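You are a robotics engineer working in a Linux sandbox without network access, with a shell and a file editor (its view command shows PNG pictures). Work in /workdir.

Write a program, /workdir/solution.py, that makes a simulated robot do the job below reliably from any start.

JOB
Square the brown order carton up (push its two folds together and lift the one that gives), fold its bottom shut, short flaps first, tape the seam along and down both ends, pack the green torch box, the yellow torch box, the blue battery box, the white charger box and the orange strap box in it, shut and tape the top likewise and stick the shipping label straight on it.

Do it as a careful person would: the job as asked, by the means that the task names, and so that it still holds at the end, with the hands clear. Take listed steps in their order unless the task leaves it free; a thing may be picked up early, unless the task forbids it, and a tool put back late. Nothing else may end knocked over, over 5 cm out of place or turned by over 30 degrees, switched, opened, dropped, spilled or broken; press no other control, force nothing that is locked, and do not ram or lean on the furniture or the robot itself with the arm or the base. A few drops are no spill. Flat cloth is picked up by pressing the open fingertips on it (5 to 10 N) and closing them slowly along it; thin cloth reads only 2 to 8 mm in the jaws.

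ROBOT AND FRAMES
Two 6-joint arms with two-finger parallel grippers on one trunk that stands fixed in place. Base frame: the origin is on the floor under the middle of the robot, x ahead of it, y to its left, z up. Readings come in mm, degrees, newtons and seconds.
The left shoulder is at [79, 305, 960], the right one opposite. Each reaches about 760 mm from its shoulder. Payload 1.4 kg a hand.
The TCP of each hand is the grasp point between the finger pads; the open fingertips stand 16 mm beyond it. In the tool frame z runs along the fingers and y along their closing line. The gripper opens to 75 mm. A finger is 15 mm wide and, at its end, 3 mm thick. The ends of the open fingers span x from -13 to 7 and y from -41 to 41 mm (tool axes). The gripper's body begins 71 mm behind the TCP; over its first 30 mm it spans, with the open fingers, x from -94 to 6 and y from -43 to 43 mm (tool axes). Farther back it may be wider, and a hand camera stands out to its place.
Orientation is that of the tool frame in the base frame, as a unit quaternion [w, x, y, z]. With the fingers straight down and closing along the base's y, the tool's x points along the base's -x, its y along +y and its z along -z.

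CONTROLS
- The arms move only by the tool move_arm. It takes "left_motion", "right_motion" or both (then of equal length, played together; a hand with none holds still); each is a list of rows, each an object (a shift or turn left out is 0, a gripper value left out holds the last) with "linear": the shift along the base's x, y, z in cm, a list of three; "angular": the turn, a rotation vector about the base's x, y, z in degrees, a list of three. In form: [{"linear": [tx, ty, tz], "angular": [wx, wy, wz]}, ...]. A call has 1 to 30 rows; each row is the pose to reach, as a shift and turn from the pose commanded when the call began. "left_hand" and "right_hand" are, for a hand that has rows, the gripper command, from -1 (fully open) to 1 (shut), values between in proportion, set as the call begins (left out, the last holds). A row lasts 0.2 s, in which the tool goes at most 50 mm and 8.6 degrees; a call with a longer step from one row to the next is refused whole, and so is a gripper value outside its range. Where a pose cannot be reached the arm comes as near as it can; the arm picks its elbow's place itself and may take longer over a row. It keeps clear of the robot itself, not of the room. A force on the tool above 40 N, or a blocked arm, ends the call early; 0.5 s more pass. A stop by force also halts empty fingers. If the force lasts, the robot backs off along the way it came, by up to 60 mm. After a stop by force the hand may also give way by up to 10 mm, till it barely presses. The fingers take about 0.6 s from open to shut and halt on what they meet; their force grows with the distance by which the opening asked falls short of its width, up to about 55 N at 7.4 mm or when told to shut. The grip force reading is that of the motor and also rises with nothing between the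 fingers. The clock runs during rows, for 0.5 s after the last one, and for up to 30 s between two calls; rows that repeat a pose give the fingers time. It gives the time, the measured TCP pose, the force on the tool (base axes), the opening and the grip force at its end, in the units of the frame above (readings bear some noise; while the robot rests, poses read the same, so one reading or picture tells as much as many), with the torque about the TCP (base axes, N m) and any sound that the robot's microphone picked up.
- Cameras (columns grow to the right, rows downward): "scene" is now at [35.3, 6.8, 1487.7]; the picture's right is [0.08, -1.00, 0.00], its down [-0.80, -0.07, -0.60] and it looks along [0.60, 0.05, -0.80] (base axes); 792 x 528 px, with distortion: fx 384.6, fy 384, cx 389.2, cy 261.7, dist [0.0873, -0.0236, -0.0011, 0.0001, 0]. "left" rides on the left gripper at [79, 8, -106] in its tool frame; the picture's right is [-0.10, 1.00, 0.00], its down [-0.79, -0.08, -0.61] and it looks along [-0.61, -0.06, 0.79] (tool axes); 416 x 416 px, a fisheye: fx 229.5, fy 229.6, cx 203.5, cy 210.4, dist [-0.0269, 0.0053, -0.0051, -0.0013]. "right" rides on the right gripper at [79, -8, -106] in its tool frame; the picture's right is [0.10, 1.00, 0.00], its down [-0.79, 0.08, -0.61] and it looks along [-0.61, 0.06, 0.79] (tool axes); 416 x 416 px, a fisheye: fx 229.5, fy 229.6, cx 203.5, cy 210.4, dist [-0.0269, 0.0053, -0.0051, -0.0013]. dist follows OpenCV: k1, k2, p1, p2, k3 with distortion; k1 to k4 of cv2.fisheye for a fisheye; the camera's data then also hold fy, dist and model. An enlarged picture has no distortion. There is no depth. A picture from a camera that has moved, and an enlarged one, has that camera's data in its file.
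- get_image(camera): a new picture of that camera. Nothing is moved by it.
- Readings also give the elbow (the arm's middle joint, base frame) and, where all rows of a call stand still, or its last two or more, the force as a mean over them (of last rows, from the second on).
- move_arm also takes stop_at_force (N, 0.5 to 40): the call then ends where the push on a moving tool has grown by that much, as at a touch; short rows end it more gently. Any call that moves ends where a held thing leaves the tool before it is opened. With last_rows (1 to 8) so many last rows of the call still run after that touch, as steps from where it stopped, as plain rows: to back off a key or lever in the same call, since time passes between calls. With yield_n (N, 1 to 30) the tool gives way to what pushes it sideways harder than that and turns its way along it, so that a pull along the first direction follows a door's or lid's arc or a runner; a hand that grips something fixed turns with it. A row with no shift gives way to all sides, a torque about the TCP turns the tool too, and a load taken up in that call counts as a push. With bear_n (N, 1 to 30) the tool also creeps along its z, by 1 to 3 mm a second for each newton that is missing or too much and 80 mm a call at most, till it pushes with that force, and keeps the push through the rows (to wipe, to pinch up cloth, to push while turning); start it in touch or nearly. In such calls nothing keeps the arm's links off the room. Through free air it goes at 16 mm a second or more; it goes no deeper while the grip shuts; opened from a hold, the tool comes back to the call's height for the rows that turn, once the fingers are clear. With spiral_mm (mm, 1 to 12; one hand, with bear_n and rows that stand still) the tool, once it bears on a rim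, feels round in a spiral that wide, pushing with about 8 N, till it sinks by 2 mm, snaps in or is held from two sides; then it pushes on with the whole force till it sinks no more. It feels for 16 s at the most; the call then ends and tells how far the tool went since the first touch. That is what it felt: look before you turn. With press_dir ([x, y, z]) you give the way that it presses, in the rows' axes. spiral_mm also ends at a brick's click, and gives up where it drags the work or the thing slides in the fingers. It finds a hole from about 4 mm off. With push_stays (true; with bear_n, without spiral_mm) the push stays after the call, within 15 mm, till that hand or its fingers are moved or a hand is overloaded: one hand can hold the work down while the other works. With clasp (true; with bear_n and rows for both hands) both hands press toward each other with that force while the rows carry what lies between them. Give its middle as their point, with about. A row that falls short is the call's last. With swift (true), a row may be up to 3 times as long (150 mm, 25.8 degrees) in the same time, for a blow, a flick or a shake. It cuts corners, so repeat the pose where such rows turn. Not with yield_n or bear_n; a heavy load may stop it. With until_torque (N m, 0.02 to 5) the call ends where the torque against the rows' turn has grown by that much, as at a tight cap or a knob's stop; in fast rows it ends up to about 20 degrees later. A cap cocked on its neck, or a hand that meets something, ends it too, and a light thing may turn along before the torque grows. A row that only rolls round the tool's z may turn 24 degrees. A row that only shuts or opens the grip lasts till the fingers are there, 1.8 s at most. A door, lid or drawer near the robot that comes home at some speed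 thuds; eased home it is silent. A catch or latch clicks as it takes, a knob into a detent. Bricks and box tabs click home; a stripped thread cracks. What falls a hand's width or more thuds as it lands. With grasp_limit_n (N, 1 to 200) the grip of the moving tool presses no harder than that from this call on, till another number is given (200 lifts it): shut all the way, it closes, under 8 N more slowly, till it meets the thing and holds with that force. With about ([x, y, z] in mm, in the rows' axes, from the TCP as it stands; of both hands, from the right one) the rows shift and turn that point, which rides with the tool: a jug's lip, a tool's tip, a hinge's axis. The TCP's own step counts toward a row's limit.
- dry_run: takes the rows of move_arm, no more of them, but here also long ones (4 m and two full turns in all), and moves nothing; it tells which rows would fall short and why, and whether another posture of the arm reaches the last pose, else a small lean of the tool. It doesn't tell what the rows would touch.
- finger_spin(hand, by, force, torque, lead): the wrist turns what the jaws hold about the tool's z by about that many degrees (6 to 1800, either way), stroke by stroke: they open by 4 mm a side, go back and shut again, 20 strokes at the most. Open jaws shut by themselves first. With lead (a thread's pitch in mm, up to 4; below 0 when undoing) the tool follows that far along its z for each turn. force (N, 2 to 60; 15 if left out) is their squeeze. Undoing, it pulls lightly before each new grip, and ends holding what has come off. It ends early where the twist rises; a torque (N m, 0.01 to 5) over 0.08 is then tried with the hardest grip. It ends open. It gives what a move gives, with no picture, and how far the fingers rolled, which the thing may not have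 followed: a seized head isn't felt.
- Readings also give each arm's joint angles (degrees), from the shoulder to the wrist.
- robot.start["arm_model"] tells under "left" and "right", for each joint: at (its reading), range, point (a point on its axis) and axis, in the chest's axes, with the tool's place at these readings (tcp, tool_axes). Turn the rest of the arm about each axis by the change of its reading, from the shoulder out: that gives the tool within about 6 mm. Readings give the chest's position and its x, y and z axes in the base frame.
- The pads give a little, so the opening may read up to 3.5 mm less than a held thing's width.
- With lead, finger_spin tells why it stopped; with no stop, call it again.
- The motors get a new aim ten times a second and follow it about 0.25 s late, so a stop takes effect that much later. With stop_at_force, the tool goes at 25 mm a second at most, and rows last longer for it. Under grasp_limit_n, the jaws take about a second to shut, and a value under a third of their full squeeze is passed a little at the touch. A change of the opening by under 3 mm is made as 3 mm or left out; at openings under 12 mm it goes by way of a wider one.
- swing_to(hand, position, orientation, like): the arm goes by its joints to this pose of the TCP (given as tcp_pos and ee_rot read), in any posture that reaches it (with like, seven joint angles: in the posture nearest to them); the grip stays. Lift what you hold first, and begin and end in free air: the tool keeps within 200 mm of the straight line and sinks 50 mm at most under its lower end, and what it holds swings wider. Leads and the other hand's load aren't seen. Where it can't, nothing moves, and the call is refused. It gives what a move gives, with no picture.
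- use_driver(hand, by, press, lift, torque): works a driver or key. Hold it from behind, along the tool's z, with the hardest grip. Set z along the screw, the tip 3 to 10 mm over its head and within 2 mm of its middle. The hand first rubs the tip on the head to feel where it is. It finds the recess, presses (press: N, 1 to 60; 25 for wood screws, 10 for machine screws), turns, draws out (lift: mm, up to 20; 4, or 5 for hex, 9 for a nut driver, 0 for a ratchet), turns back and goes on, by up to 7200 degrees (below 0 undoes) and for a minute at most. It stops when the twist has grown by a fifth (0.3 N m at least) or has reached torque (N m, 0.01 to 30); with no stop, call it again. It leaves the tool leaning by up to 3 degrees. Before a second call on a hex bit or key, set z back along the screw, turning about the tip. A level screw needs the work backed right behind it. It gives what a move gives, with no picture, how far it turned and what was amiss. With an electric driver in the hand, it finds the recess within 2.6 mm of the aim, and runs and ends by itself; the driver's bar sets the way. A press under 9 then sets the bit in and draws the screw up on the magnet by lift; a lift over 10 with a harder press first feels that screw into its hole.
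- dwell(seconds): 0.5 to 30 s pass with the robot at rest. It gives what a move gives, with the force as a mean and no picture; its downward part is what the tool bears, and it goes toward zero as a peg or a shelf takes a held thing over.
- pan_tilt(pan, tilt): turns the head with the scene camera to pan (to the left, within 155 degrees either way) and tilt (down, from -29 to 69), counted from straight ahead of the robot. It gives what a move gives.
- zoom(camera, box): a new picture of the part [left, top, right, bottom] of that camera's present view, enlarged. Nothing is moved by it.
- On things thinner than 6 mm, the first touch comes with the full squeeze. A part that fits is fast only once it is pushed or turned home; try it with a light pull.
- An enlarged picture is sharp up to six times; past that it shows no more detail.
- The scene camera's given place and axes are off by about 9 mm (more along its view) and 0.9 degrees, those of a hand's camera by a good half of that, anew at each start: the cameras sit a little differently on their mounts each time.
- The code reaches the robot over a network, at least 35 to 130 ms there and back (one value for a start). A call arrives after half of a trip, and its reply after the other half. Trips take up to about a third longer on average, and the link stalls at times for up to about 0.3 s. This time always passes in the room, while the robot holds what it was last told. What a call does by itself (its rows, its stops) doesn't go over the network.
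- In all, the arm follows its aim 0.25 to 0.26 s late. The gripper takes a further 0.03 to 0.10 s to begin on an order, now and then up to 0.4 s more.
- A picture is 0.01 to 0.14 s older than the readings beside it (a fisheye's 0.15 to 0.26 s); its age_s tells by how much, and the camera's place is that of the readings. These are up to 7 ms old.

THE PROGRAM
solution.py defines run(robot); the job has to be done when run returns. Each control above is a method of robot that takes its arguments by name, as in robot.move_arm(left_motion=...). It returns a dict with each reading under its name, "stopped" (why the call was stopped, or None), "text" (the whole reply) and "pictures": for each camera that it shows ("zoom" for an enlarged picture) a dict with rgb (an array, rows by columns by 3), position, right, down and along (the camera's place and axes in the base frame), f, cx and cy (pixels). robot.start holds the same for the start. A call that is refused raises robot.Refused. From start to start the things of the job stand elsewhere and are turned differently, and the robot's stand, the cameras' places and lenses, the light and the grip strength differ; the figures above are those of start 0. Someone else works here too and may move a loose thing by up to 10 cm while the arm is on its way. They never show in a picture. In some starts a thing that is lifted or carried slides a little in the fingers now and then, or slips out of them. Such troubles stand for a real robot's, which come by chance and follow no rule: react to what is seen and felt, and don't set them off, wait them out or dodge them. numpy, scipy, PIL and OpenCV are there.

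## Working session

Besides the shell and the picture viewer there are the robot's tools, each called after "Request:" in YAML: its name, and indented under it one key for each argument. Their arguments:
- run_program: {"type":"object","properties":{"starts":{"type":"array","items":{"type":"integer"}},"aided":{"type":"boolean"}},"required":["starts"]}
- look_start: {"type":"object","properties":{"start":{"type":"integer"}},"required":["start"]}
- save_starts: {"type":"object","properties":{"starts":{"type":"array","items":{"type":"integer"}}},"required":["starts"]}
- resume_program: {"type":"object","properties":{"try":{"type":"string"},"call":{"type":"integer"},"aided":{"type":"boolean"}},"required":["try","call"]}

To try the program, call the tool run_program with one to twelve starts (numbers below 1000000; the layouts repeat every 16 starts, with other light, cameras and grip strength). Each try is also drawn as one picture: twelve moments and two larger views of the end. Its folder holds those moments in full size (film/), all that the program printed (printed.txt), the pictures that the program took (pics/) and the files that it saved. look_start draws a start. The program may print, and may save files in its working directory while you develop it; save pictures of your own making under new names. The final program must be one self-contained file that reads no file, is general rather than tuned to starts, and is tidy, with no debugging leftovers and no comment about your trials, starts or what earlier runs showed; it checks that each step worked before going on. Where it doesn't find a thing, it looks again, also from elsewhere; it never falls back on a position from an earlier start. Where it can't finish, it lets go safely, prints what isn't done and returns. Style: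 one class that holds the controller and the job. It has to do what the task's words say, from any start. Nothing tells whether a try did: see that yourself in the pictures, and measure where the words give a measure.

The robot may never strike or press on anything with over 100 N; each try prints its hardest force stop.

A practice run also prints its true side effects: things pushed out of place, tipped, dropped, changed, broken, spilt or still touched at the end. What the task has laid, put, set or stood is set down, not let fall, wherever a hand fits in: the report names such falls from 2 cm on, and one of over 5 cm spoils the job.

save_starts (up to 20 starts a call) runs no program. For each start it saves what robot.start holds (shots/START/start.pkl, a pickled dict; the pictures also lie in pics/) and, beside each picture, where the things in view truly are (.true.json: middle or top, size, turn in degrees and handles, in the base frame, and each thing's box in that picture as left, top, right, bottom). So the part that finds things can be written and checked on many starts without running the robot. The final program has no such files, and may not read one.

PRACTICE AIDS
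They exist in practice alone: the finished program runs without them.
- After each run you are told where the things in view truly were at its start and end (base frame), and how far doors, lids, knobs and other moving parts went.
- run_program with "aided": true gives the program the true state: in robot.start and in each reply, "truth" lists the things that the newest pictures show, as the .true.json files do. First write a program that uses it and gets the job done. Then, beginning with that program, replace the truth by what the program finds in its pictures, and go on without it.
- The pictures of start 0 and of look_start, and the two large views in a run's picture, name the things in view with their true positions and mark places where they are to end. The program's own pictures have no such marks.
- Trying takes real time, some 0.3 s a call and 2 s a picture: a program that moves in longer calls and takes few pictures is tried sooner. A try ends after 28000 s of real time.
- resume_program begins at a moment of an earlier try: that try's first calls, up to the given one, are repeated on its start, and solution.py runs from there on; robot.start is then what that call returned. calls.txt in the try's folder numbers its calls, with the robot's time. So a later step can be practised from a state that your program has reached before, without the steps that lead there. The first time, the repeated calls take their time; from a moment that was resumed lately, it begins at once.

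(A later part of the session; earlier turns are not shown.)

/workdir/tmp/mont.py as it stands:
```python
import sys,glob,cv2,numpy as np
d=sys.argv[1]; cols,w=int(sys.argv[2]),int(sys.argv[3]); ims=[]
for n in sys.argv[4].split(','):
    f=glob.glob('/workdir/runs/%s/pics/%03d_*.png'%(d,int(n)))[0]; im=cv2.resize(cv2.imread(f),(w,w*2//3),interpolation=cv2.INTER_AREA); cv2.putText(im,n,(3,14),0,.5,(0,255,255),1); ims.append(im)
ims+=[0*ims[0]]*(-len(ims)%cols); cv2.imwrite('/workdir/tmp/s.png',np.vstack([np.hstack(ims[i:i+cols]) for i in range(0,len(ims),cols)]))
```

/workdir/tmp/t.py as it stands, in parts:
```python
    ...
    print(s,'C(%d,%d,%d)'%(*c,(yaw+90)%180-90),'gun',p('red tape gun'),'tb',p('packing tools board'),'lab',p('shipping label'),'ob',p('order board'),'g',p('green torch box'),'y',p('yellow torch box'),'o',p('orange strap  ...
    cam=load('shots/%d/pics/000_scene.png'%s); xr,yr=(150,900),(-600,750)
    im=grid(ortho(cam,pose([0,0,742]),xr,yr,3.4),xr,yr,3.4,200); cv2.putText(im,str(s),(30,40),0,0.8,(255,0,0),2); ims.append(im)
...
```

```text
truly, at the start (base frame, mm): green torch box middle [382.0, 493.0, 776.0], turned 100.0 degrees; brown order carton inside top [408.0, 226.0, 833.0], turned -80.0 degrees; yellow torch box middle [471.0, 509.0, 776.0], turned 100.0 degrees; blue battery box middle [559.0, 473.0, 759.0], turned 100.0 degrees; white charger box middle [540.0, 575.0, 765.0], turned 100.0 degrees; orange strap box middle [618.0, 536.0, 760.0], turned 100.0 degrees; shipping label middle [568.0, -322.0, 823.0], turned -95.0 degrees; brown order carton back bottom flap middle [388.0, 40.0, 752.0], turned to 0.0 degrees (shut 90.0, open 0.0); brown order carton front bottom flap middle [357.0, 217.0, 742.0], turned to 0.0 degrees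 (shut 90.0, open 0.0); brown order carton back wall middle [480.0, 56.0, 752.0], turned to 178.0 degrees (shut 90.0, open 0.0); brown order carton left bottom flap middle [354.0, 253.0, 749.0], turned to 0.0 degrees (shut 90.0, open 0.0); brown order carton left wall middle [443.0, 268.0, 749.0], turned to 2.0 degrees (shut 90.0, open 0.0); brown order carton back top flap middle [573.0, 72.0, 752.0], turned to 0.0 degrees (shut 90.0, open 0.0); red tape gun middle [515.0, -161.0, 777.0], turned -5.0 degrees; brown order carton front top flap middle [542.0, 250.0, 742.0], turned to 0.0 degrees (shut 90.0, open 0.0); order board middle [500.0, 515.0, 744.0], turned 100.0 degrees
truly, at the end (base frame, mm): brown order carton middle [546.0, 71.0, 790.0], turned -82.0 degrees; green torch box middle [517.0, 64.0, 775.0], turned 98.0 degrees; brown order carton inside top [456.0, 58.0, 748.0], turned -82.0 degrees; yellow torch box middle [393.0, 55.0, 775.0], turned 98.0 degrees; blue battery box middle [462.0, 11.0, 758.0], turned 100.0 degrees; white charger box middle [449.0, 102.0, 764.0], turned 98.0 degrees; orange strap box middle [463.0, 11.0, 781.0], turned 100.0 degrees; shipping label middle [417.0, 54.0, 840.0], turned 8.0 degrees
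truly, parts that move: brown order carton back bottom flap turns from 90 (shut) to 0 (open) degrees: 0 at the start, -14.2 to 90.3 on the way, 90 at the end; brown order carton front bottom flap turns from 90 (shut) to 0 (open) degrees: 0 at the start, -12.4 to 90.3 on the way, 90 at the end; brown order carton back wall turns from 90 (shut) to 0 (open) degrees: 178 at the start, 45 to 178 on the way, 91.5 at the end; brown order carton left bottom flap turns from 90 (shut) to 0 (open) degrees: 0 at the start, 0 to 105.9 on the way, 89.7 at the end; brown order carton left wall turns from 90 (shut) to 0 (open) degrees: 2 at the start, 2 to 135 on the way, 88.5 at the end; brown order carton back top flap turns from 90 (shut) to 0 (open) degrees: 0 at the start, -11.7 to 90.3 on the way, 90.1 at the end; brown order carton front top flap turns from 90 (shut) to 0 (open) degrees: 0 at the start, -13.4 to 90.3 on the way, 90.3 at the end; brown order carton left top flap turns from 90 (shut) to 0 (open) degrees: 0 at the start, 0 to 99 on the way, 90 at the end
The carton is packed, taped and labelled.

start 2019: the program ran to its end; ended at 1160 s after 584 calls; force stops 0; side effects: none; picture: runs/171_start2019/film.png
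truly, at the start (base frame, mm): green torch box middle [641.0, 411.0, 776.0], turned -104.0 degrees; brown order carton inside top [487.0, 130.0, 833.0], turned -90.0 degrees; yellow torch box middle [554.0, 433.0, 776.0], turned -104.0 degrees; blue battery box middle [489.0, 503.0, 759.0], turned -104.0 degrees; white charger box middle [464.0, 402.0, 765.0], turned -104.0 degrees; orange strap box middle [409.0, 469.0, 760.0], turned -104.0 degrees; shipping label middle [625.0, -410.0, 823.0], turned -90.0 degrees; brown order carton back bottom flap middle [436.0, -50.0, 752.0], turned to 0.0 degrees (shut 90.0, open 0.0); brown order carton right bottom flap middle [440.0, -85.0, 745.0], turned to -0.0 degrees (shut 90.0, open 0.0); brown order carton front bottom flap middle [436.0, 130.0, 742.0], turned to 0.0 degrees (shut 90.0, open 0.0); brown order carton left bottom flap middle [440.0, 165.0, 749.0], turned to 0.0 degrees (shut 90.0, open 0.0); brown order carton back wall middle [529.0, -50.0, 752.0], turned to 178.0 degrees (shut 90.0, open 0.0); brown order carton left wall middle [529.0, 165.0, 749.0], turned to 2.0 degrees (shut 90.0, open 0.0); brown order carton back top flap middle [623.0, -50.0, 752.0], turned to 0.0 degrees (shut 90.0, open 0.0); order board middle [525.0, 440.0, 744.0], turned -104.0 degrees; brown order carton front top flap middle [623.0, 130.0, 742.0], turned to 0.0 degrees (shut 90.0, open 0.0)
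truly, at the end (base frame, mm): brown order carton middle [519.0, 30.0, 790.0], turned -81.0 degrees; green torch box middle [485.0, 35.0, 775.0], turned -79.0 degrees; brown order carton inside top [428.0, 16.0, 748.0], turned -81.0 degrees; yellow torch box middle [369.0, -3.0, 775.0], turned 99.0 degrees; blue battery box middle [439.0, -38.0, 758.0], turned 98.0 degrees; white charger box middle [426.0, 48.0, 764.0], turned 93.0 degrees; orange strap box middle [441.0, -41.0, 781.0], turned 100.0 degrees; shipping label middle [390.0, 6.0, 840.0], turned 7.0 degrees
truly, parts that move: brown order carton back bottom flap turns from 90 (shut) to 0 (open) degrees: 0 at the start, -17.8 to 90.3 on the way, 90 at the end; brown order carton right bottom flap turns from 90 (shut) to 0 (open) degrees: -0 at the start, -0 to 112.6 on the way, 89.7 at the end; brown order carton front bottom flap turns from 90 (shut) to 0 (open) degrees: 0 at the start, -13 to 90.3 on the way, 90 at the end; brown order carton left bottom flap turns from 90 (shut) to 0 (open) degrees: 0 at the start, 0 to 100.4 on the way, 89.7 at the end; brown order carton back wall turns from 90 (shut) to 0 (open) degrees: 178 at the start, 45 to 178 on the way, 90.9 at the end; brown order carton left wall turns from 90 (shut) to 0 (open) degrees: 2 at the start, 2 to 135 on the way, 89.1 at the end; brown order carton back top flap turns from 90 (shut) to 0 (open) degrees: 0 at the start, -7.9 to 90.3 on the way, 90.2 at the end; brown order carton front top flap turns from 90 (shut) to 0 (open) degrees: 0 at the start, -1.6 to 90.3 on the way, 89.8 at the end
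The carton is packed, taped and labelled.

start 2020: the program ran to its end; ended at 819 s after 460 calls; force stops 1, the hardest at 40 N; side effects: none; picture: runs/171_start2020/film.png
truly, at the start (base frame, mm): green torch box middle [758.0, 443.0, 776.0], turned -66.0 degrees; brown order carton inside top [467.0, 76.0, 833.0], turned -86.0 degrees; yellow torch box middle [676.0, 406.0, 776.0], turned -66.0 degrees; blue battery box middle [582.0, 420.0, 759.0], turned -66.0 degrees; white charger box middle [625.0, 325.0, 765.0], turned -66.0 degrees; orange strap box middle [539.0, 344.0, 760.0], turned -66.0 degrees; shipping label middle [552.0, -481.0, 823.0], turned -97.0 degrees; brown order carton back bottom flap middle [430.0, -108.0, 752.0], turned to 0.0 degrees (shut 90.0, open 0.0); brown order carton front bottom flap middle [416.0, 71.0, 742.0], turned to 0.0 degrees (shut 90.0, open 0.0); brown order carton left bottom flap middle [417.0, 107.0, 749.0], turned to 0.0 degrees (shut 90.0, open 0.0); brown order carton back wall middle [523.0, -101.0, 752.0], turned to 178.0 degrees (shut 90.0, open 0.0); brown order carton left wall middle [507.0, 114.0, 749.0], turned to 2.0 degrees (shut 90.0, open 0.0); brown order carton back top flap middle [617.0, -93.0, 752.0], turned to 0.0 degrees (shut 90.0, open 0.0); brown order carton front top flap middle [603.0, 86.0, 742.0], turned to 0.0 degrees (shut 90.0, open 0.0); red tape gun middle [504.0, -318.0, 777.0], turned -7.0 degrees; brown order carton left top flap middle [596.0, 121.0, 749.0], turned to 0.0 degrees (shut 90.0, open 0.0)
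truly, at the end (base frame, mm): brown order carton middle [477.0, -3.0, 790.0], turned -88.0 degrees; green torch box middle [758.0, 443.0, 776.0], turned -66.0 degrees; brown order carton inside top [385.0, -6.0, 748.0], turned -88.0 degrees; yellow torch box middle [525.0, 382.0, 776.0], turned -72.0 degrees; blue battery box middle [431.0, 398.0, 751.0], turned -85.0 degrees; white charger box middle [482.0, 358.0, 765.0], turned -72.0 degrees; orange strap box middle [408.0, 325.0, 752.0], turned -71.0 degrees; shipping label middle [552.0, -481.0, 823.0], turned -97.0 degrees; red tape gun middle [401.0, -448.0, 777.0], turned -113.0 degrees
truly, parts that move: brown order carton back bottom flap turns from 90 (shut) to 0 (open) degrees: 0 at the start, -17.1 to 90.3 on the way, 89.9 at the end; brown order carton front bottom flap turns from 90 (shut) to 0 (open) degrees: 0 at the start, -13.5 to 90.3 on the way, 90.1 at the end; brown order carton left bottom flap turns from 90 (shut) to 0 (open) degrees: 0 at the start, 0 to 108.2 on the way, 89.9 at the end; brown order carton back wall turns from 90 (shut) to 0 (open) degrees: 178 at the start, 47 to 178 on the way, 91.1 at the end; brown order carton left wall turns from 90 (shut) to 0 (open) degrees: 2 at the start, 2 to 133 on the way, 88.9 at the end; brown order carton back top flap turns from 90 (shut) to 0 (open) degrees: 0 at the start, 0 to 8.4 on the way, 2.3 at the end; brown order carton front top flap turns from 90 (shut) to 0 (open) degrees: 0 at the start, -1.2 to 2.2 on the way, 0.9 at the end; brown order carton left top flap turns from 90 (shut) to 0 (open) degrees: 0 at the start, 0 to 0 on the way, 0 at the end
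Trouble in trying to square the carton up: stopped in row 19 (left hand): the force on the tool passed its limit at 40 N (the readings are from after the stop); the commanded pose is now the measured one
Trouble in trying to square the carton up: the carton is not square
Trouble in trying to fold the bottom shut: the short flaps do not go down
Trouble in trying to pack the green box: the white box is not to be seen
Trouble in trying to pack the green box: the white box is not to be seen
Trouble in trying to pack the green box: the white box is not to be seen
Trouble in trying to pack the green box: the white box is not to be seen
Not done: pack the green box; pack the yellow box; pack the blue box; pack the white box; pack the orange box; fold the top shut; tape the top; put the tape gun back; lay the label on the carton; rub the label down; have the label straight

start 2021: the program ran to its end; ended at 1252 s after 604 calls; force stops 0; side effects: none; picture: runs/171_start2021/film.png
truly, at the start (base frame, mm): brown order carton middle [440.0, 131.0, 742.0], turned -71.0 degrees; green torch box middle [596.0, 436.0, 776.0], turned -94.0 degrees; brown order carton inside top [400.0, 117.0, 833.0], turned -71.0 degrees; yellow torch box middle [507.0, 442.0, 776.0], turned -94.0 degrees; blue battery box middle [430.0, 500.0, 759.0], turned -94.0 degrees; white charger box middle [423.0, 396.0, 765.0], turned -94.0 degrees; orange strap box middle [357.0, 453.0, 760.0], turned -94.0 degrees; shipping label middle [575.0, -410.0, 823.0], turned -90.0 degrees; brown order carton front bottom flap middle [351.0, 101.0, 742.0], turned to 0.0 degrees (shut 90.0, open 0.0); brown order carton left bottom flap middle [344.0, 135.0, 749.0], turned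 to 0.0 degrees (shut 90.0, open 0.0); brown order carton back bottom flap middle [408.0, -70.0, 752.0], turned to 0.0 degrees (shut 90.0, open 0.0); brown order carton left wall middle [429.0, 164.0, 749.0], turned to 2.0 degrees (shut 90.0, open 0.0); brown order carton back wall middle [497.0, -40.0, 752.0], turned to 178.0 degrees (shut 90.0, open 0.0); brown order carton left top flap middle [514.0, 193.0, 749.0], turned to 0.0 degrees (shut 90.0, open 0.0); brown order carton front top flap middle [529.0, 161.0, 742.0], turned to 0.0 degrees (shut 90.0, open 0.0); brown order carton back top flap middle [586.0, -10.0, 752.0], turned to 0.0 degrees (shut 90.0, open 0.0)
truly, at the end (base frame, mm): brown order carton middle [541.0, 10.0, 790.0], turned -86.0 degrees; green torch box middle [511.0, -5.0, 775.0], turned -86.0 degrees; brown order carton inside top [449.0, 4.0, 748.0], turned -86.0 degrees; yellow torch box middle [388.0, -7.0, 775.0], turned 93.0 degrees; blue battery box middle [452.0, -46.0, 758.0], turned 93.0 degrees; white charger box middle [448.0, 45.0, 764.0], turned 94.0 degrees; orange strap box middle [451.0, -44.0, 781.0], turned 95.0 degrees; shipping label middle [405.0, 3.0, 840.0], turned 4.0 degrees
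truly, parts that move: brown order carton front bottom flap turns from 90 (shut) to 0 (open) degrees: 0 at the start, -12.4 to 90.3 on the way, 90 at the end; brown order carton left bottom flap turns from 90 (shut) to 0 (open) degrees: 0 at the start, 0 to 103.7 on the way, 89.7 at the end; brown order carton back bottom flap turns from 90 (shut) to 0 (open) degrees: 0 at the start, -15.6 to 90.3 on the way, 90 at the end; brown order carton left wall turns from 90 (shut) to 0 (open) degrees: 2 at the start, 2 to 135 on the way, 91 at the end; brown order carton back wall turns from 90 (shut) to 0 (open) degrees: 178 at the start, 45 to 178 on the way, 89 at the end; brown order carton left top flap turns from 90 (shut) to 0 (open) degrees: 0 at the start, 0 to 101.2 on the way, 90 at the end; brown order carton front top flap turns from 90 (shut) to 0 (open) degrees: 0 at the start, -14.4 to 90.3 on the way, 89.8 at the end; brown order carton back top flap turns from 90 (shut) to 0 (open) degrees: 0 at the start, -13.1 to 90.3 on the way, 90.2 at the end
The carton is packed, taped and labelled.

start 2026: the program ran to its end; ended at 1242 s after 610 calls; force stops 0; side effects: none; picture: runs/171_start2026/film.png
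truly, at the start (base frame, mm): green torch box middle [430.0, 571.0, 776.0], turned 71.0 degrees; brown order carton inside top [461.0, 220.0, 833.0], turned -78.0 degrees; yellow torch box middle [515.0, 542.0, 776.0], turned 71.0 degrees; blue battery box middle [574.0, 467.0, 759.0], turned 71.0 degrees; white charger box middle [608.0, 565.0, 765.0], turned 71.0 degrees; orange strap box middle [657.0, 493.0, 760.0], turned 71.0 degrees; shipping label middle [631.0, -324.0, 823.0], turned -91.0 degrees; brown order carton back bottom flap middle [448.0, 33.0, 752.0], turned to 0.0 degrees (shut 90.0, open 0.0); brown order carton front bottom flap middle [411.0, 209.0, 742.0], turned to 0.0 degrees (shut 90.0, open 0.0); brown order carton left bottom flap middle [407.0, 244.0, 749.0], turned to 0.0 degrees (shut 90.0, open 0.0); brown order carton back wall middle [540.0, 53.0, 752.0], turned to 178.0 degrees (shut 90.0, open 0.0); brown order carton left wall middle [495.0, 263.0, 749.0], turned to 2.0 degrees (shut 90.0, open 0.0); red tape gun middle [568.0, -167.0, 777.0], turned -1.0 degrees; brown order carton back top flap middle [632.0, 73.0, 752.0], turned to 0.0 degrees (shut 90.0, open 0.0)
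truly, at the end (base frame, mm): brown order carton middle [546.0, 47.0, 790.0], turned -85.0 degrees; green torch box middle [516.0, 36.0, 775.0], turned -85.0 degrees; brown order carton inside top [455.0, 39.0, 748.0], turned -85.0 degrees; yellow torch box middle [395.0, 10.0, 775.0], turned -85.0 degrees; blue battery box middle [459.0, -11.0, 758.0], turned -83.0 degrees; white charger box middle [453.0, 77.0, 764.0], turned -88.0 degrees; orange strap box middle [458.0, -11.0, 781.0], turned -83.0 degrees; shipping label middle [407.0, 35.0, 840.0], turned 7.0 degrees
truly, parts that move: brown order carton back bottom flap turns from 90 (shut) to 0 (open) degrees: 0 at the start, -14.5 to 90.3 on the way, 90 at the end; brown order carton front bottom flap turns from 90 (shut) to 0 (open) degrees: 0 at the start, -13.7 to 90.3 on the way, 90 at the end; brown order carton left bottom flap turns from 90 (shut) to 0 (open) degrees: 0 at the start, 0 to 105.6 on the way, 89.7 at the end; brown order carton back wall turns from 90 (shut) to 0 (open) degrees: 178 at the start, 45 to 178 on the way, 90.4 at the end; brown order carton left wall turns from 90 (shut) to 0 (open) degrees: 2 at the start, 2 to 135 on the way, 89.6 at the end; brown order carton back top flap turns from 90 (shut) to 0 (open) degrees: 0 at the start, -12.6 to 90.3 on the way, 89.9 at the end; brown order carton right bottom flap turns from 90 (shut) to 0 (open) degrees: -0 at the start, -0 to 106.6 on the way, 89.7 at the end; brown order carton front top flap turns from 90 (shut) to 0 (open) degrees: 0 at the start, -14.4 to 90.3 on the way, 90.3 at the end
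The carton is packed, taped and labelled.

start 2024: the program ran to its end; ended at 560 s after 355 calls; force stops 0; side effects: none; picture: runs/171_start2024/film.png
truly, at the start (base frame, mm): green torch box middle [645.0, 503.0, 776.0], turned -95.0 degrees; brown order carton inside top [377.0, 236.0, 833.0], turned -95.0 degrees; yellow torch box middle [555.0, 511.0, 776.0], turned -95.0 degrees; blue battery box middle [480.0, 570.0, 759.0], turned -95.0 degrees; white charger box middle [471.0, 467.0, 765.0], turned -95.0 degrees; orange strap box middle [405.0, 525.0, 760.0], turned -95.0 degrees; shipping label middle [470.0, -363.0, 823.0], turned -90.0 degrees; brown order carton back bottom flap middle [310.0, 61.0, 752.0], turned to 0.0 degrees (shut 90.0, open 0.0); brown order carton back wall middle [404.0, 53.0, 752.0], turned to 178.0 degrees (shut 90.0, open 0.0); brown order carton front bottom flap middle [326.0, 240.0, 742.0], turned to 0.0 degrees (shut 90.0, open 0.0); brown order carton back top flap middle [497.0, 45.0, 752.0], turned to 0.0 degrees (shut 90.0, open 0.0); brown order carton left bottom flap middle [333.0, 275.0, 749.0], turned to 0.0 degrees (shut 90.0, open 0.0); brown order carton left wall middle [422.0, 267.0, 749.0], turned to 2.0 degrees (shut 90.0, open 0.0); red tape gun middle [403.0, -208.0, 777.0], turned 0.0 degrees; brown order carton front top flap middle [513.0, 224.0, 742.0], turned to 0.0 degrees (shut 90.0, open 0.0); brown order carton left top flap middle [512.0, 259.0, 749.0], turned to 0.0 degrees (shut 90.0, open 0.0)
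truly, at the end (base frame, mm): brown order carton middle [397.0, 40.0, 879.0], turned -104.0 degrees; green torch box middle [645.0, 503.0, 776.0], turned -95.0 degrees; brown order carton inside top [486.0, 18.0, 921.0], turned -104.0 degrees; yellow torch box middle [555.0, 511.0, 776.0], turned -95.0 degrees; blue battery box middle [480.0, 570.0, 759.0], turned -95.0 degrees; white charger box middle [471.0, 467.0, 765.0], turned -95.0 degrees; orange strap box middle [405.0, 525.0, 760.0], turned -95.0 degrees; shipping label middle [470.0, -363.0, 823.0], turned -90.0 degrees; red tape gun middle [326.0, -355.0, 777.0], turned -97.0 degrees
truly, parts that move: brown order carton back bottom flap turns from 90 (shut) to 0 (open) degrees: 0 at the start, -17.4 to 0 on the way, -2.4 at the end; brown order carton back wall turns from 90 (shut) to 0 (open) degrees: 178 at the start, 45 to 178 on the way, 92.2 at the end; brown order carton front bottom flap turns from 90 (shut) to 0 (open) degrees: 0 at the start, -12.9 to 54.2 on the way, 22.2 at the end; brown order carton back top flap turns from 90 (shut) to 0 (open) degrees: 0 at the start, 0 to 1 on the way, 1 at the end; brown order carton left bottom flap turns from 90 (shut) to 0 (open) degrees: 0 at the start, 0 to 107.7 on the way, 88.4 at the end; brown order carton left wall turns from 90 (shut) to 0 (open) degrees: 2 at the start, 2 to 135 on the way, 87.8 at the end; brown order carton front top flap turns from 90 (shut) to 0 (open) degrees: 0 at the start, -1.1 to 2.8 on the way, 0.3 at the end; brown order carton left top flap turns from 90 (shut) to 0 (open) degrees: 0 at the start, 0 to 1.9 on the way, 1.5 at the end
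Trouble in trying to fold the bottom shut: a long flap does not go down
Trouble in trying to fold the bottom shut: a long flap does not go down
Trouble in trying to fold the bottom shut: a long flap does not go down
Trouble in trying to fold the bottom shut: a long flap does not go down
Not done: fold the bottom shut; tape the bottom; turn it upright; pack the green box; pack the yellow box; pack the blue box; pack the white box; pack the orange box; fold the top shut; tape the top; put the tape gun back; lay the label on the carton; rub the label down; have the label straight
```

```bash
cd /workdir; cat src/d_flaps.py; for s in 2015 2024 2020 2013; do echo == $s; ls runs/171_start$s/pics | grep png | sort -n | tr '\n' ' ' | sed 's/_zoom.png/z/g; s/_scene.png/S/g' | cut -c180-1300; echo; done
```

```text
    # ------------------------------------------------------------ the flaps

    def rim(self):
        """Frame at the middle of the creases of the upper flaps."""
        return self.body() @ pose(Z * DEPTH / 2)

    def work_place(self):
        """Where the flaps are folded: clear of the table's edge and the tools board, and turned so that the right arm reaches the left end."""
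        for y in range(0, 80, 3):
            place = vec(438, y, 1 + 0.07 * y) if self.lower == OPEN else vec(447, y, 3 + 0.15 * y)
            right_end = strung(((-WIDTH / 2, -LENGTH / 2, 4), (WIDTH / 2 + 35, -LENGTH / 2, 4), 4))
            if gap_to_solids(placed(level(*place), right_end), self.solids['tools board'], floor=0) > 8:
                break
        return place

    def on_right_flap(self, rim, angle, force=0.0, x=-44.0):
        inward, up = on_flap(angle, np.interp(angle, (22, 75), (62, 52)))
        tip = vec(x, inward - LENGTH / 2, up)
        T = rim @ over_end('right', tip, np.interp(angle, (0, 60), (25, 33)), -6)
        return loaded('right', T, (rim[:3, :3] @ into_flap(angle, Y) * force, apply(rim, tip)))

    def on_far_flap(self, rim, angle, force=0.0, shove=0.0):
        inward, up = on_flap(angle, np.interp(angle, (20, 45, 85), (68, 58, 51)), 8)
        tip = vec(WIDTH / 2 - inward, np.interp(angle, (30, 70), (-10, -40)), up)
        T = rim @ over_end('right', tip, np.interp(angle, (0, 60), (25, 45)), np.interp(angle, (0, 60), (10, 0)))
        return loaded('right', T, (rim[:3, :3] @ (into_flap(angle, -X) * force - shove * X), apply(rim, tip)))

    def astride(self, rim, angle, force=0.0, roll=0.0, pinch=0.0):
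        """The left hand astride the near flap: one finger folds the left flap, and rolling folds the near one with the other.

        As it rolls, the hand slews so that the broad roots of its fingers stay out of the far flap's way.
        """
        inward, up = on_flap(angle, np.interp(angle, (22, 85), (61, 42)))
        tip = vec(np.interp(angle, (0, 75), (-53, -48)) + min(roll, 40) / 6, LENGTH / 2 - inward, up)
        slew = np.interp(angle, (-20, 40), (20, 6)) + np.interp(roll, (40, 100), (0, 10))
        T = rim @ over_end('left', tip, np.interp(roll, (30, 100), (15, 27)), slew, roll, 26 if roll else 37)
        push = rim[:3, :3] @ into_flap(roll / 2, X) * pinch
        return loaded('left', T, (rim[:3, :3] @ into_flap(angle, -Y) * force - push * (1, 1, 0), apply(rim, tip)),
                      (push, apply(T, (-5, -24, 10))))

    def on_near_flap(self, rim, angle, force=0.0, shove=0.0, beyond=0.0, opening=ASTRIDE_SEAM):
        """One left finger on the near flap. With open jaws, the other reaches across the seam and bears on the far flap."""
        inward, up = on_flap(angle, np.interp(angle, (40, 85), (64, 54)), 7)
        tip = vec(inward - WIDTH / 2, 60, up)
        T = rim @ over_end('left', tip, np.interp(angle, (0, 60), (35, 40)), 0, 0, -opening / 2 - 1)
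        return loaded('left', T, (rim[:3, :3] @ (into_flap(angle, X) * force + shove * X), apply(rim, tip)),
                      (-beyond * (Z + 0.3 * rim[:3, 1]), apply(rim, tip + (ASTRIDE_SEAM + 2) * X)))

    def fold_long_flap(self, hand, angle):
        """Follow the far flap down with the right hand, or the near one with the left.

        A finger that runs ahead of the flap slides to the crease, so each push starts from the angle reached,
        and a finger that has slid too far is set anew.
        """
        def push(*stage):
            self.go(**{hand: on_it(self.rim(), *stage)}, step=14, rest=2)
            self.see_carton()
            x, _, z = apply(inverse(self.rim()) @ self.tool(hand), (5, -self.width(hand) / 2, 16))
            inward = WIDTH / 2 + SIDE[hand] * x
            return np.degrees(np.arctan2(inward, z)) + 4, np.hypot(inward, z)

        on_it = functools.partial(self.on_near_flap, opening=self.opening[hand]) if hand == 'left' else self.on_far_flap
        shove = 1.0
        for _ in range(14):
            wanted = min(angle + 19, 90)
            downward = np.interp(wanted, (45, 75), (0, 1))
            angle, reach = push(wanted, 5.6 + shove * downward, shove * (1 - downward))
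            shove += np.clip(0.1 * (wanted - angle), -0.8, 1.0)
            if angle > 66 and reach > 41:
                angle, reach = push(90, 11)
                if angle > 82 and reach > 39:
                    return
            if reach < np.interp(angle, (55, 66), (47, 41)):
                push(0.5 * angle - 25)
                angle, shove = 0.5 * angle - 8, 1.5
        raise RuntimeError('a long flap does not go down')

    def top_values(self, view, image, xs, ys):
        """An image's values on a grid in the plane of the shut flaps."""
        xs, ys = np.meshgrid(xs, ys)
        return sampled(view, image, apply(self.rim(), np.stack([xs, ys, np.full(xs.shape, CARD / 2)], -1)))[0]

    def fold_far_flap(self):
        """It is down once its half of the opening looks as brown and bright as the near flap: the inside is darker."""
        for _ in range(3):
            rim = self.rim()
            shifts = ((-96, -165, 0), (0, -110, 22), (0, 0, 24), (0, 0, 6))
            behind = [shifted(self.on_far_flap(rim, -20), rim[:3, :3] @ shift) for shift in shifts]
            self.go(right=[shifted(self.tool('right'), 8 * Z), *behind], step=25)
            self.fold_long_flap('right', 0)
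            view, ys = self.close_up(self.rim()[:3, 3], 170), np.arange(-15, 21, 5)
            near, far = (np.median(self.top_values(view, view['tones'][2], np.arange(x, x + 31, 5), ys)) for x in (-55, 45))
            if near - far < 0.38 and np.median(self.top_values(view, likeness(view, 'brown'), np.arange(45, 76, 5), ys)) >= 0:
                return
        raise RuntimeError('the far flap does not stay down')

    def spread_flaps(self):
        """Bend the long flaps outward for a moment, since one that leans in would bar the short flaps' way."""
        def inside(angle, force=0.0, rise=0.0):
            rim, pair = self.rim() @ pose(R=rot(Z, 0.7 * force)), {}
            inward, up = on_flap(angle, 68, -5)
            for hand, side in SIDE.items():
                tip = vec(side * (WIDTH / 2 - inward), 30 - side * WIDTH / 2 * np.cos(np.radians(self.shear)), up + rise)
                T = rim @ over_end(hand, tip, 52 - 3 * side, 15 + 17 * side)
                pair[hand] = loaded(hand, T, (-force * rim[:3, :3] @ into_flap(angle, -side * X), apply(rim, tip)))
            return pair

        self.reach_for(lambda: inside(12, rise=55), self.see_carton, grip={'left': 0, 'right': 0})
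        self.go_both([inside(12), inside(0), inside(-8, 3.5), inside(-19, 5.5)], step=12, rest=5)
        self.go_both([inside(-10, 1.5), inside(8, rise=55)], step=15)
        self.set_carton(upper=BENT if self.upper == BENT else SPLAYED)
        self.see_carton()

    def fold_short_flaps(self):
        """Press both short flaps down and keep them there. Returns the rim's frame that the hands go by.

        They only fit into a tube that stands square, and it shears easily. So the right finger is set off from the left one to shear
        it the right way, both push slowly and keep it firmly on the table, and they twist it square halfway and to and fro at the end.
        """
        def pressing(angle, force, twist=0.0, weight=0.0):
            pair = {'left': self.astride(rim, min(angle, 94), 1.15 * force), 'right': self.on_right_flap(rim, angle, force, offset)}
            return {hand: loaded(hand, T, (-SIDE[hand] * twist * rim[:3, 0] - weight * Z, apply(T, (0, 0, 16)))) for hand, T in pair.items()}

        def start():
            rim = self.rim()
            return {'left': shifted(self.astride(rim, -20), 25 * rim[:3, 1] + 10 * Z),
                    'right': shifted(self.on_right_flap(rim, -20), -20 * rim[:3, 1])}

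        def squared():
            twist = 0.0
            for _ in range(10):
                self.see_carton()
                askew = self.shear - 90
                if not 0.9 < abs(askew) < 9:
                    break
                twist = np.clip(max(twist / askew, 0.5 / abs(askew)) * askew + np.clip(0.3 * askew, -0.9, 0.9), -5, 5)
                self.go_both([pressing(45, 4.6, twist)], step=6, rest=2)
            return abs(askew) < 3

        self.reach_for(start, self.see_carton, grip={'left': 70, 'right': 0})
        rim, tube = self.rim(), self.lower == OPEN
        offset = np.clip(-50 - 1.5 * (self.shear - 90), -57, -42)
        self.go_both([pressing(-20, 0), pressing(0, 0)], step=10, rest=0)
        self.go_both([pressing(10, 2), pressing(22, 4, weight=1.5 * tube), pressing(45, 4.6)], step=1.5 if tube else 5)
        self.set_carton(upper=BENT)
        if not tube or squared():
            rim = self.rim()
            self.go_both([pressing(45, 4.6), pressing(75, 5.4), pressing(100, 5.7)], step=10)
            for twist in (3.5, -3.5, 0) if tube else ():
                self.go_both([pressing(100, 5.7, twist)], step=10, rest=2)
            down = pressing(100, 0)
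            if all((self.tool(hand) - down[hand])[2, 3] < 12 for hand in HANDS) and (self.tool('left') - self.tool('right'))[:3, 3] @ rim[:3, 1] < 200:
                return rim
            self.go_both([pressing(75, 3)], step=15, rest=0)
        self.go_both([pressing(40, 2), pressing(10, 0), start()], step=12)
        self.set_carton(shear=90.0)
        raise RuntimeError('the short flaps do not go down')

    def fold_from_open(self):
        """Fold the short flaps, the near flap half over them, and the far flap, on which the right hand stays."""
        self.spread_flaps()
        rim = self.fold_short_flaps()
        self.go(right=[self.on_right_flap(rim, *stage) for stage in ((70, 2), (40, 0), (40, 0, 25), (70, 3.5, 25), (100, 5.7, 25))], step=12)
        self.set_carton(upper=HALF_SHUT)
        try:
            self.go(left=[self.astride(rim, 96, 6.7, *stage) for stage in ((30, 1), (50, 3), (65, 4), (80, 4.5), (100, 5.5))],
                    step=10, turn=5, grip={'left': 45})
            self.grip('left', 49, rest=1)  # jaws that opened last count as empty, so the flap may shift in them
            self.see_carton()
            self.go(right=self.on_right_flap(rim, 80, 0, 25), step=25, rest=0)
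            self.fold_far_flap()
        except RuntimeError:
            self.back_off('right')
            raise
        finally:
            self.go(left=[self.astride(rim, 92, 0, 70), self.astride(rim, 88, 0, 40), shifted(self.astride(rim, 88, 0, 5), 15 * Z)],
                    step=12, grip={'left': ASTRIDE_SEAM})

    def fold_from_half_shut(self):
        """The same where the near flap keeps the short flaps down already."""
        def start():
            rim = self.rim()
            return {'left': shifted(self.on_near_flap(rim, 0, opening=0), 50 * Z),
                    'right': shifted(self.on_far_flap(rim, -20), rim[:3, :3] @ (-96, -165, 0))}

        self.reach_for(start, self.see_carton, grip={'left': 0, 'right': 0})
        self.go(left=[self.on_near_flap(self.rim(), angle, opening=0) for angle in (0, 20)], step=12, rest=0)
        self.fold_long_flap('left', 25)
        self.fold_far_flap()
        self.go(left=[self.on_near_flap(self.rim(), angle, opening=0) for angle in (70, 45, 20, 8)], step=15, rest=0)

    def fold_flaps(self):
        """Fold the short flaps, then the long ones. The left hand stays on them and holds them flat."""
        self.see_carton()
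        self.slide_carton(self.work_place())
        if self.upper == HALF_SHUT:
            self.fold_from_half_shut()
        else:
            self.fold_from_open()
        self.go(left=[self.on_near_flap(self.rim(), angle) for angle in (8, 20)], step=12, rest=0, grip={'left': ASTRIDE_SEAM})
        self.fold_long_flap('left', 25)
        self.go(left=self.on_near_flap(self.rim(), 90, 8, beyond=8), step=12, rest=2)
        off = self.on_far_flap(self.rim(), 90)
        self.go(right=[off, shifted(off, 70 * Z - 60 * self.rim()[:3, 1])], step=20)
        self.holding_flaps = True
        self.set_carton(upper=SHUT, shear=90.0)
        self.see_carton()

== 2015
9z 040z 041z 043z 045z 060z 061z 065z 086z 098S 099z 110z 111z 115z 125z 131z 135z 142z 143z 144z 147z 153z 157z 160z 164z 168z 170z 173z 175z 177z 179z 181z 183z 185z 187z 195S 196z 199z 205z 208z 212z 215z 220z 222z 224z 226z 228z 230z 232z 234z 236z 238z 245S 246z 249z 254z 258z 261z 264z 269z 271z 273z 275z 277z 279z 281z 288S 289z 292z 297z 301z 304z 307z 311z 314z 316z 318z 320z 322z 324z 326z 328z 330z 

== 2024
9z 040z 041z 043z 045z 060z 061z 065z 085z 093z 094z 098z 110z 116z 120z 127z 128z 129z 133z 138z 142z 146z 149z 154z 156z 159z 161z 163z 165z 167z 169z 178z 183z 185z 187z 189z 191z 194z 196z 198z 200z 202z 204z 206z 208z 210z 212z 214z 217z 219z 221z 223z 225z 227z 229z 231z 233z 235z 237z 246S 247z 250z 256z 259z 262z 264z 266z 268z 271z 273z 275z 277z 279z 281z 283z 285z 287z 289z 291z 297S 298z 301z 306z 310z 313z 315z 317z 319z 321z 323z 325z 327z 329z 331z 334z 336z 338z 340z 345S 346z 349z 354z 358z 361z 363z 365z 367z 369z 371z 373z 375z 377z 379z 381z 383z 385z 387z 390z 

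== 2020
9z 040z 041z 042z 045z 059z 060z 064z 082z 094S 095z 106z 112S 113z 124z 125z 129z 140z 147z 148z 149z 153z 158z 162z 165z 169z 173z 180S 181z 184z 188z 191z 196z 198z 200z 202z 204z 216z 224z 226z 228z 230z 232z 233z 237z 239z 242z 244z 247z 250z 251z 253z 270z 271z 276z 282z 283z 285z 304z 305z 306z 309z 316z 317z 320z 326z 327z 331z 332z 338z 339z 346z 347z 353z 354z 355z 356z 363z 364z 370z 371z 378z 379z 385z 386z 387z 388z 389S 391S 393S 395S 397S 398z 399z 400z 401S 403S 405S 407S 409S 414S 415z 416z 417z 418z 419S 421S 423S 425S 427S 428z 429z 430z 431S 433S 435S 437S 439S 444S 445z 446z 447z 448z 449S 451S 453S 455S 457S 458z 459z 460z 461S 463S 465S 467S 469S 474S 475z 476z 477z 478z 479S 481S 483S 485S 487S 488z 489z 490z 491S 493S 495S 497S 499S 

== 2013
9z 040z 041z 042z 045z 060z 061z 065z 084z 091z 092z 096z 112z 115z 121z 125z 132z 133z 134z 138z 144z 147z 151z 154z 159z 161z 163z 172z 177z 179z 181z 183z 185z 187z 189z 191z 194z 195z 199z 201z 203z 207z 210z 211z 213z 230z 231z 237z 243z 244z 246z 266z 267z 268z 272z 278z 279z 282z 288z 291z 298z 299z 302z 303z 309z 310z 317z 318z 319z 321z 329z 353z 354z 356z 364z 373S 374z 375z 376z 377z 386S 387z 388z 389z 390z 391z 392z 393z 399z 400z 401z 408z 409z 410z 416z 417z 418z 425z 426z 427z 433z 434z 435z 442z 443z 444z 450z 451z 452z 459z 460z 462z 470z 471z 472z 473S 475S 477S 479S 481S 482z 483z 484z 485z 486S 488S 490S 492S 494S 495z 499S 500z 501z 502z 503S 505S 507S 509S 511S 512z 513z 514z 515z 516S 518S 520S 522S 524S 525z 
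```

View /workdir/runs/171_start2015/film.png

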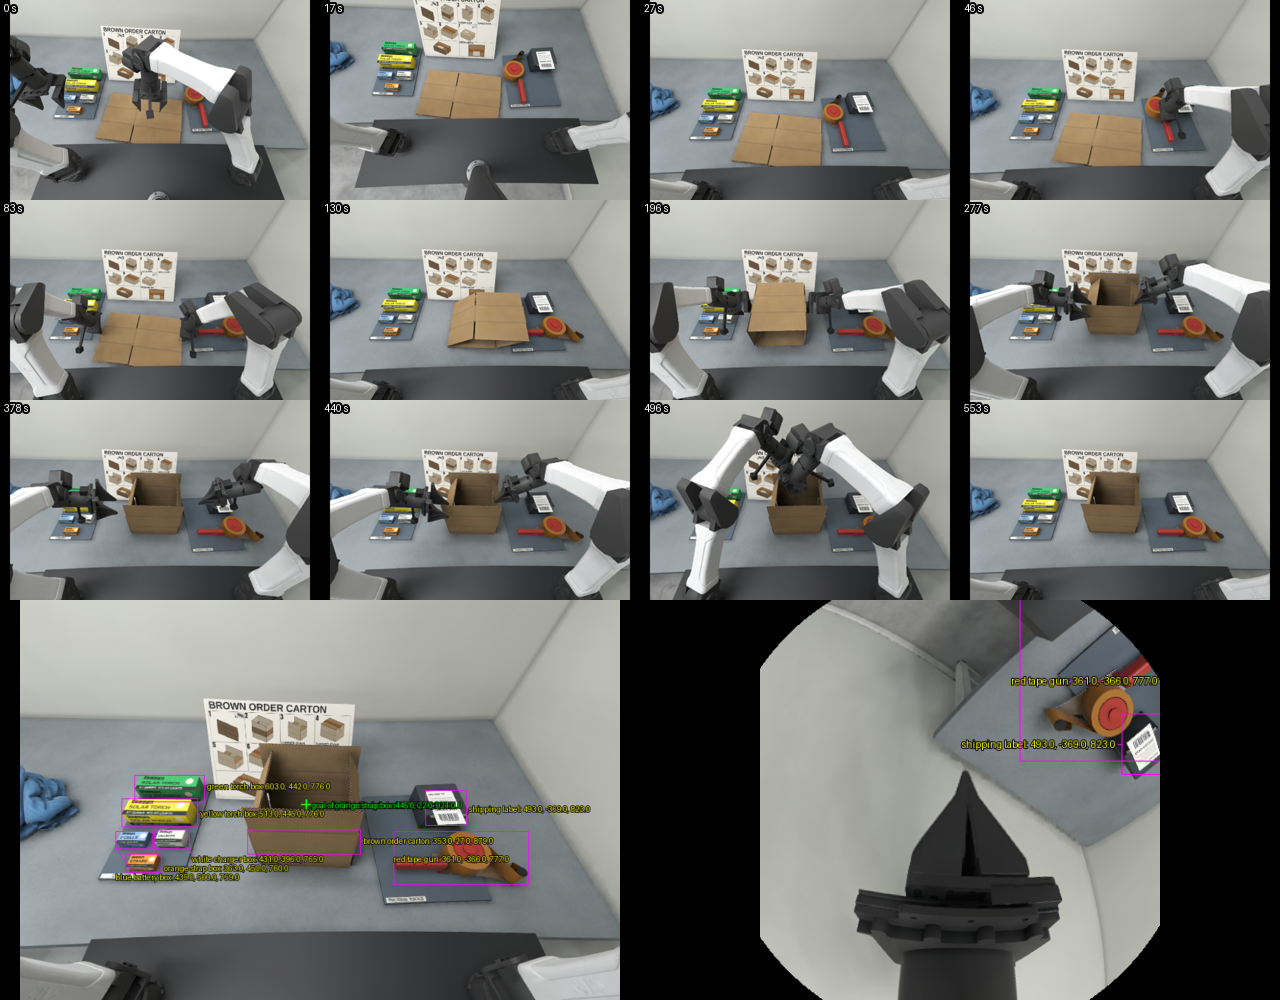

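View /workdir/runs/171_start2024/film.png

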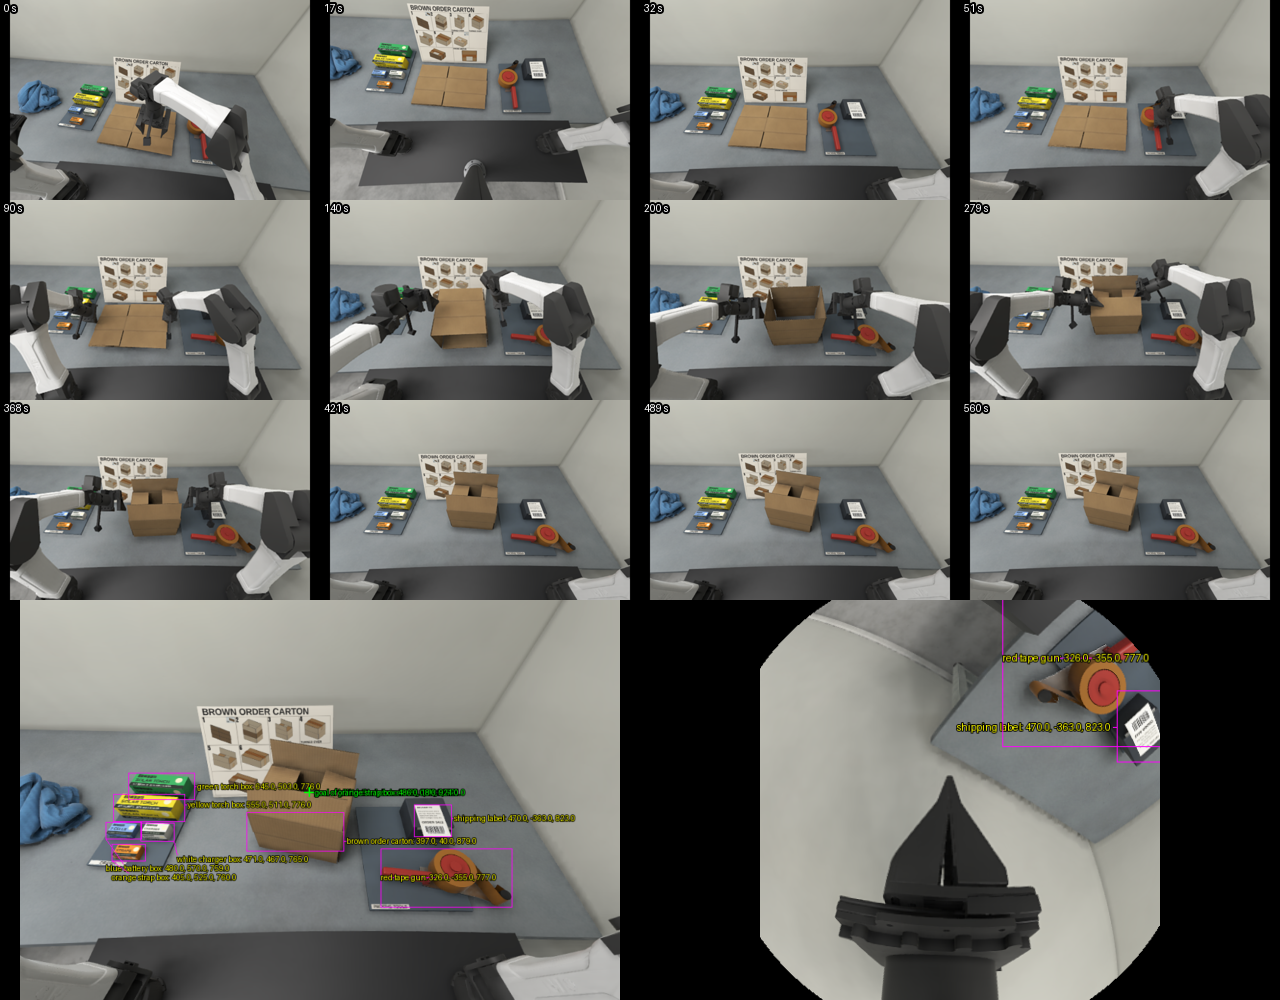

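```bash
cd /workdir; python3 tmp/mont.py 171_start2015 6 280 164,168,170,173,175,177,179,181,183,185,187,196,215,220,222,224,230,238,269,271,273,281,314,330; cp tmp/s.png tmp/s1.png; python3 tmp/mont.py 171_start2024 6 280 169,178,183,185,187,189,191,194,196,198,200,202,204,206,208,210,212,214,217,219,221,223,225,227,262,264,266,268,271,273; cp tmp/s.png tmp/s2.png
```

```text
(no output)
```

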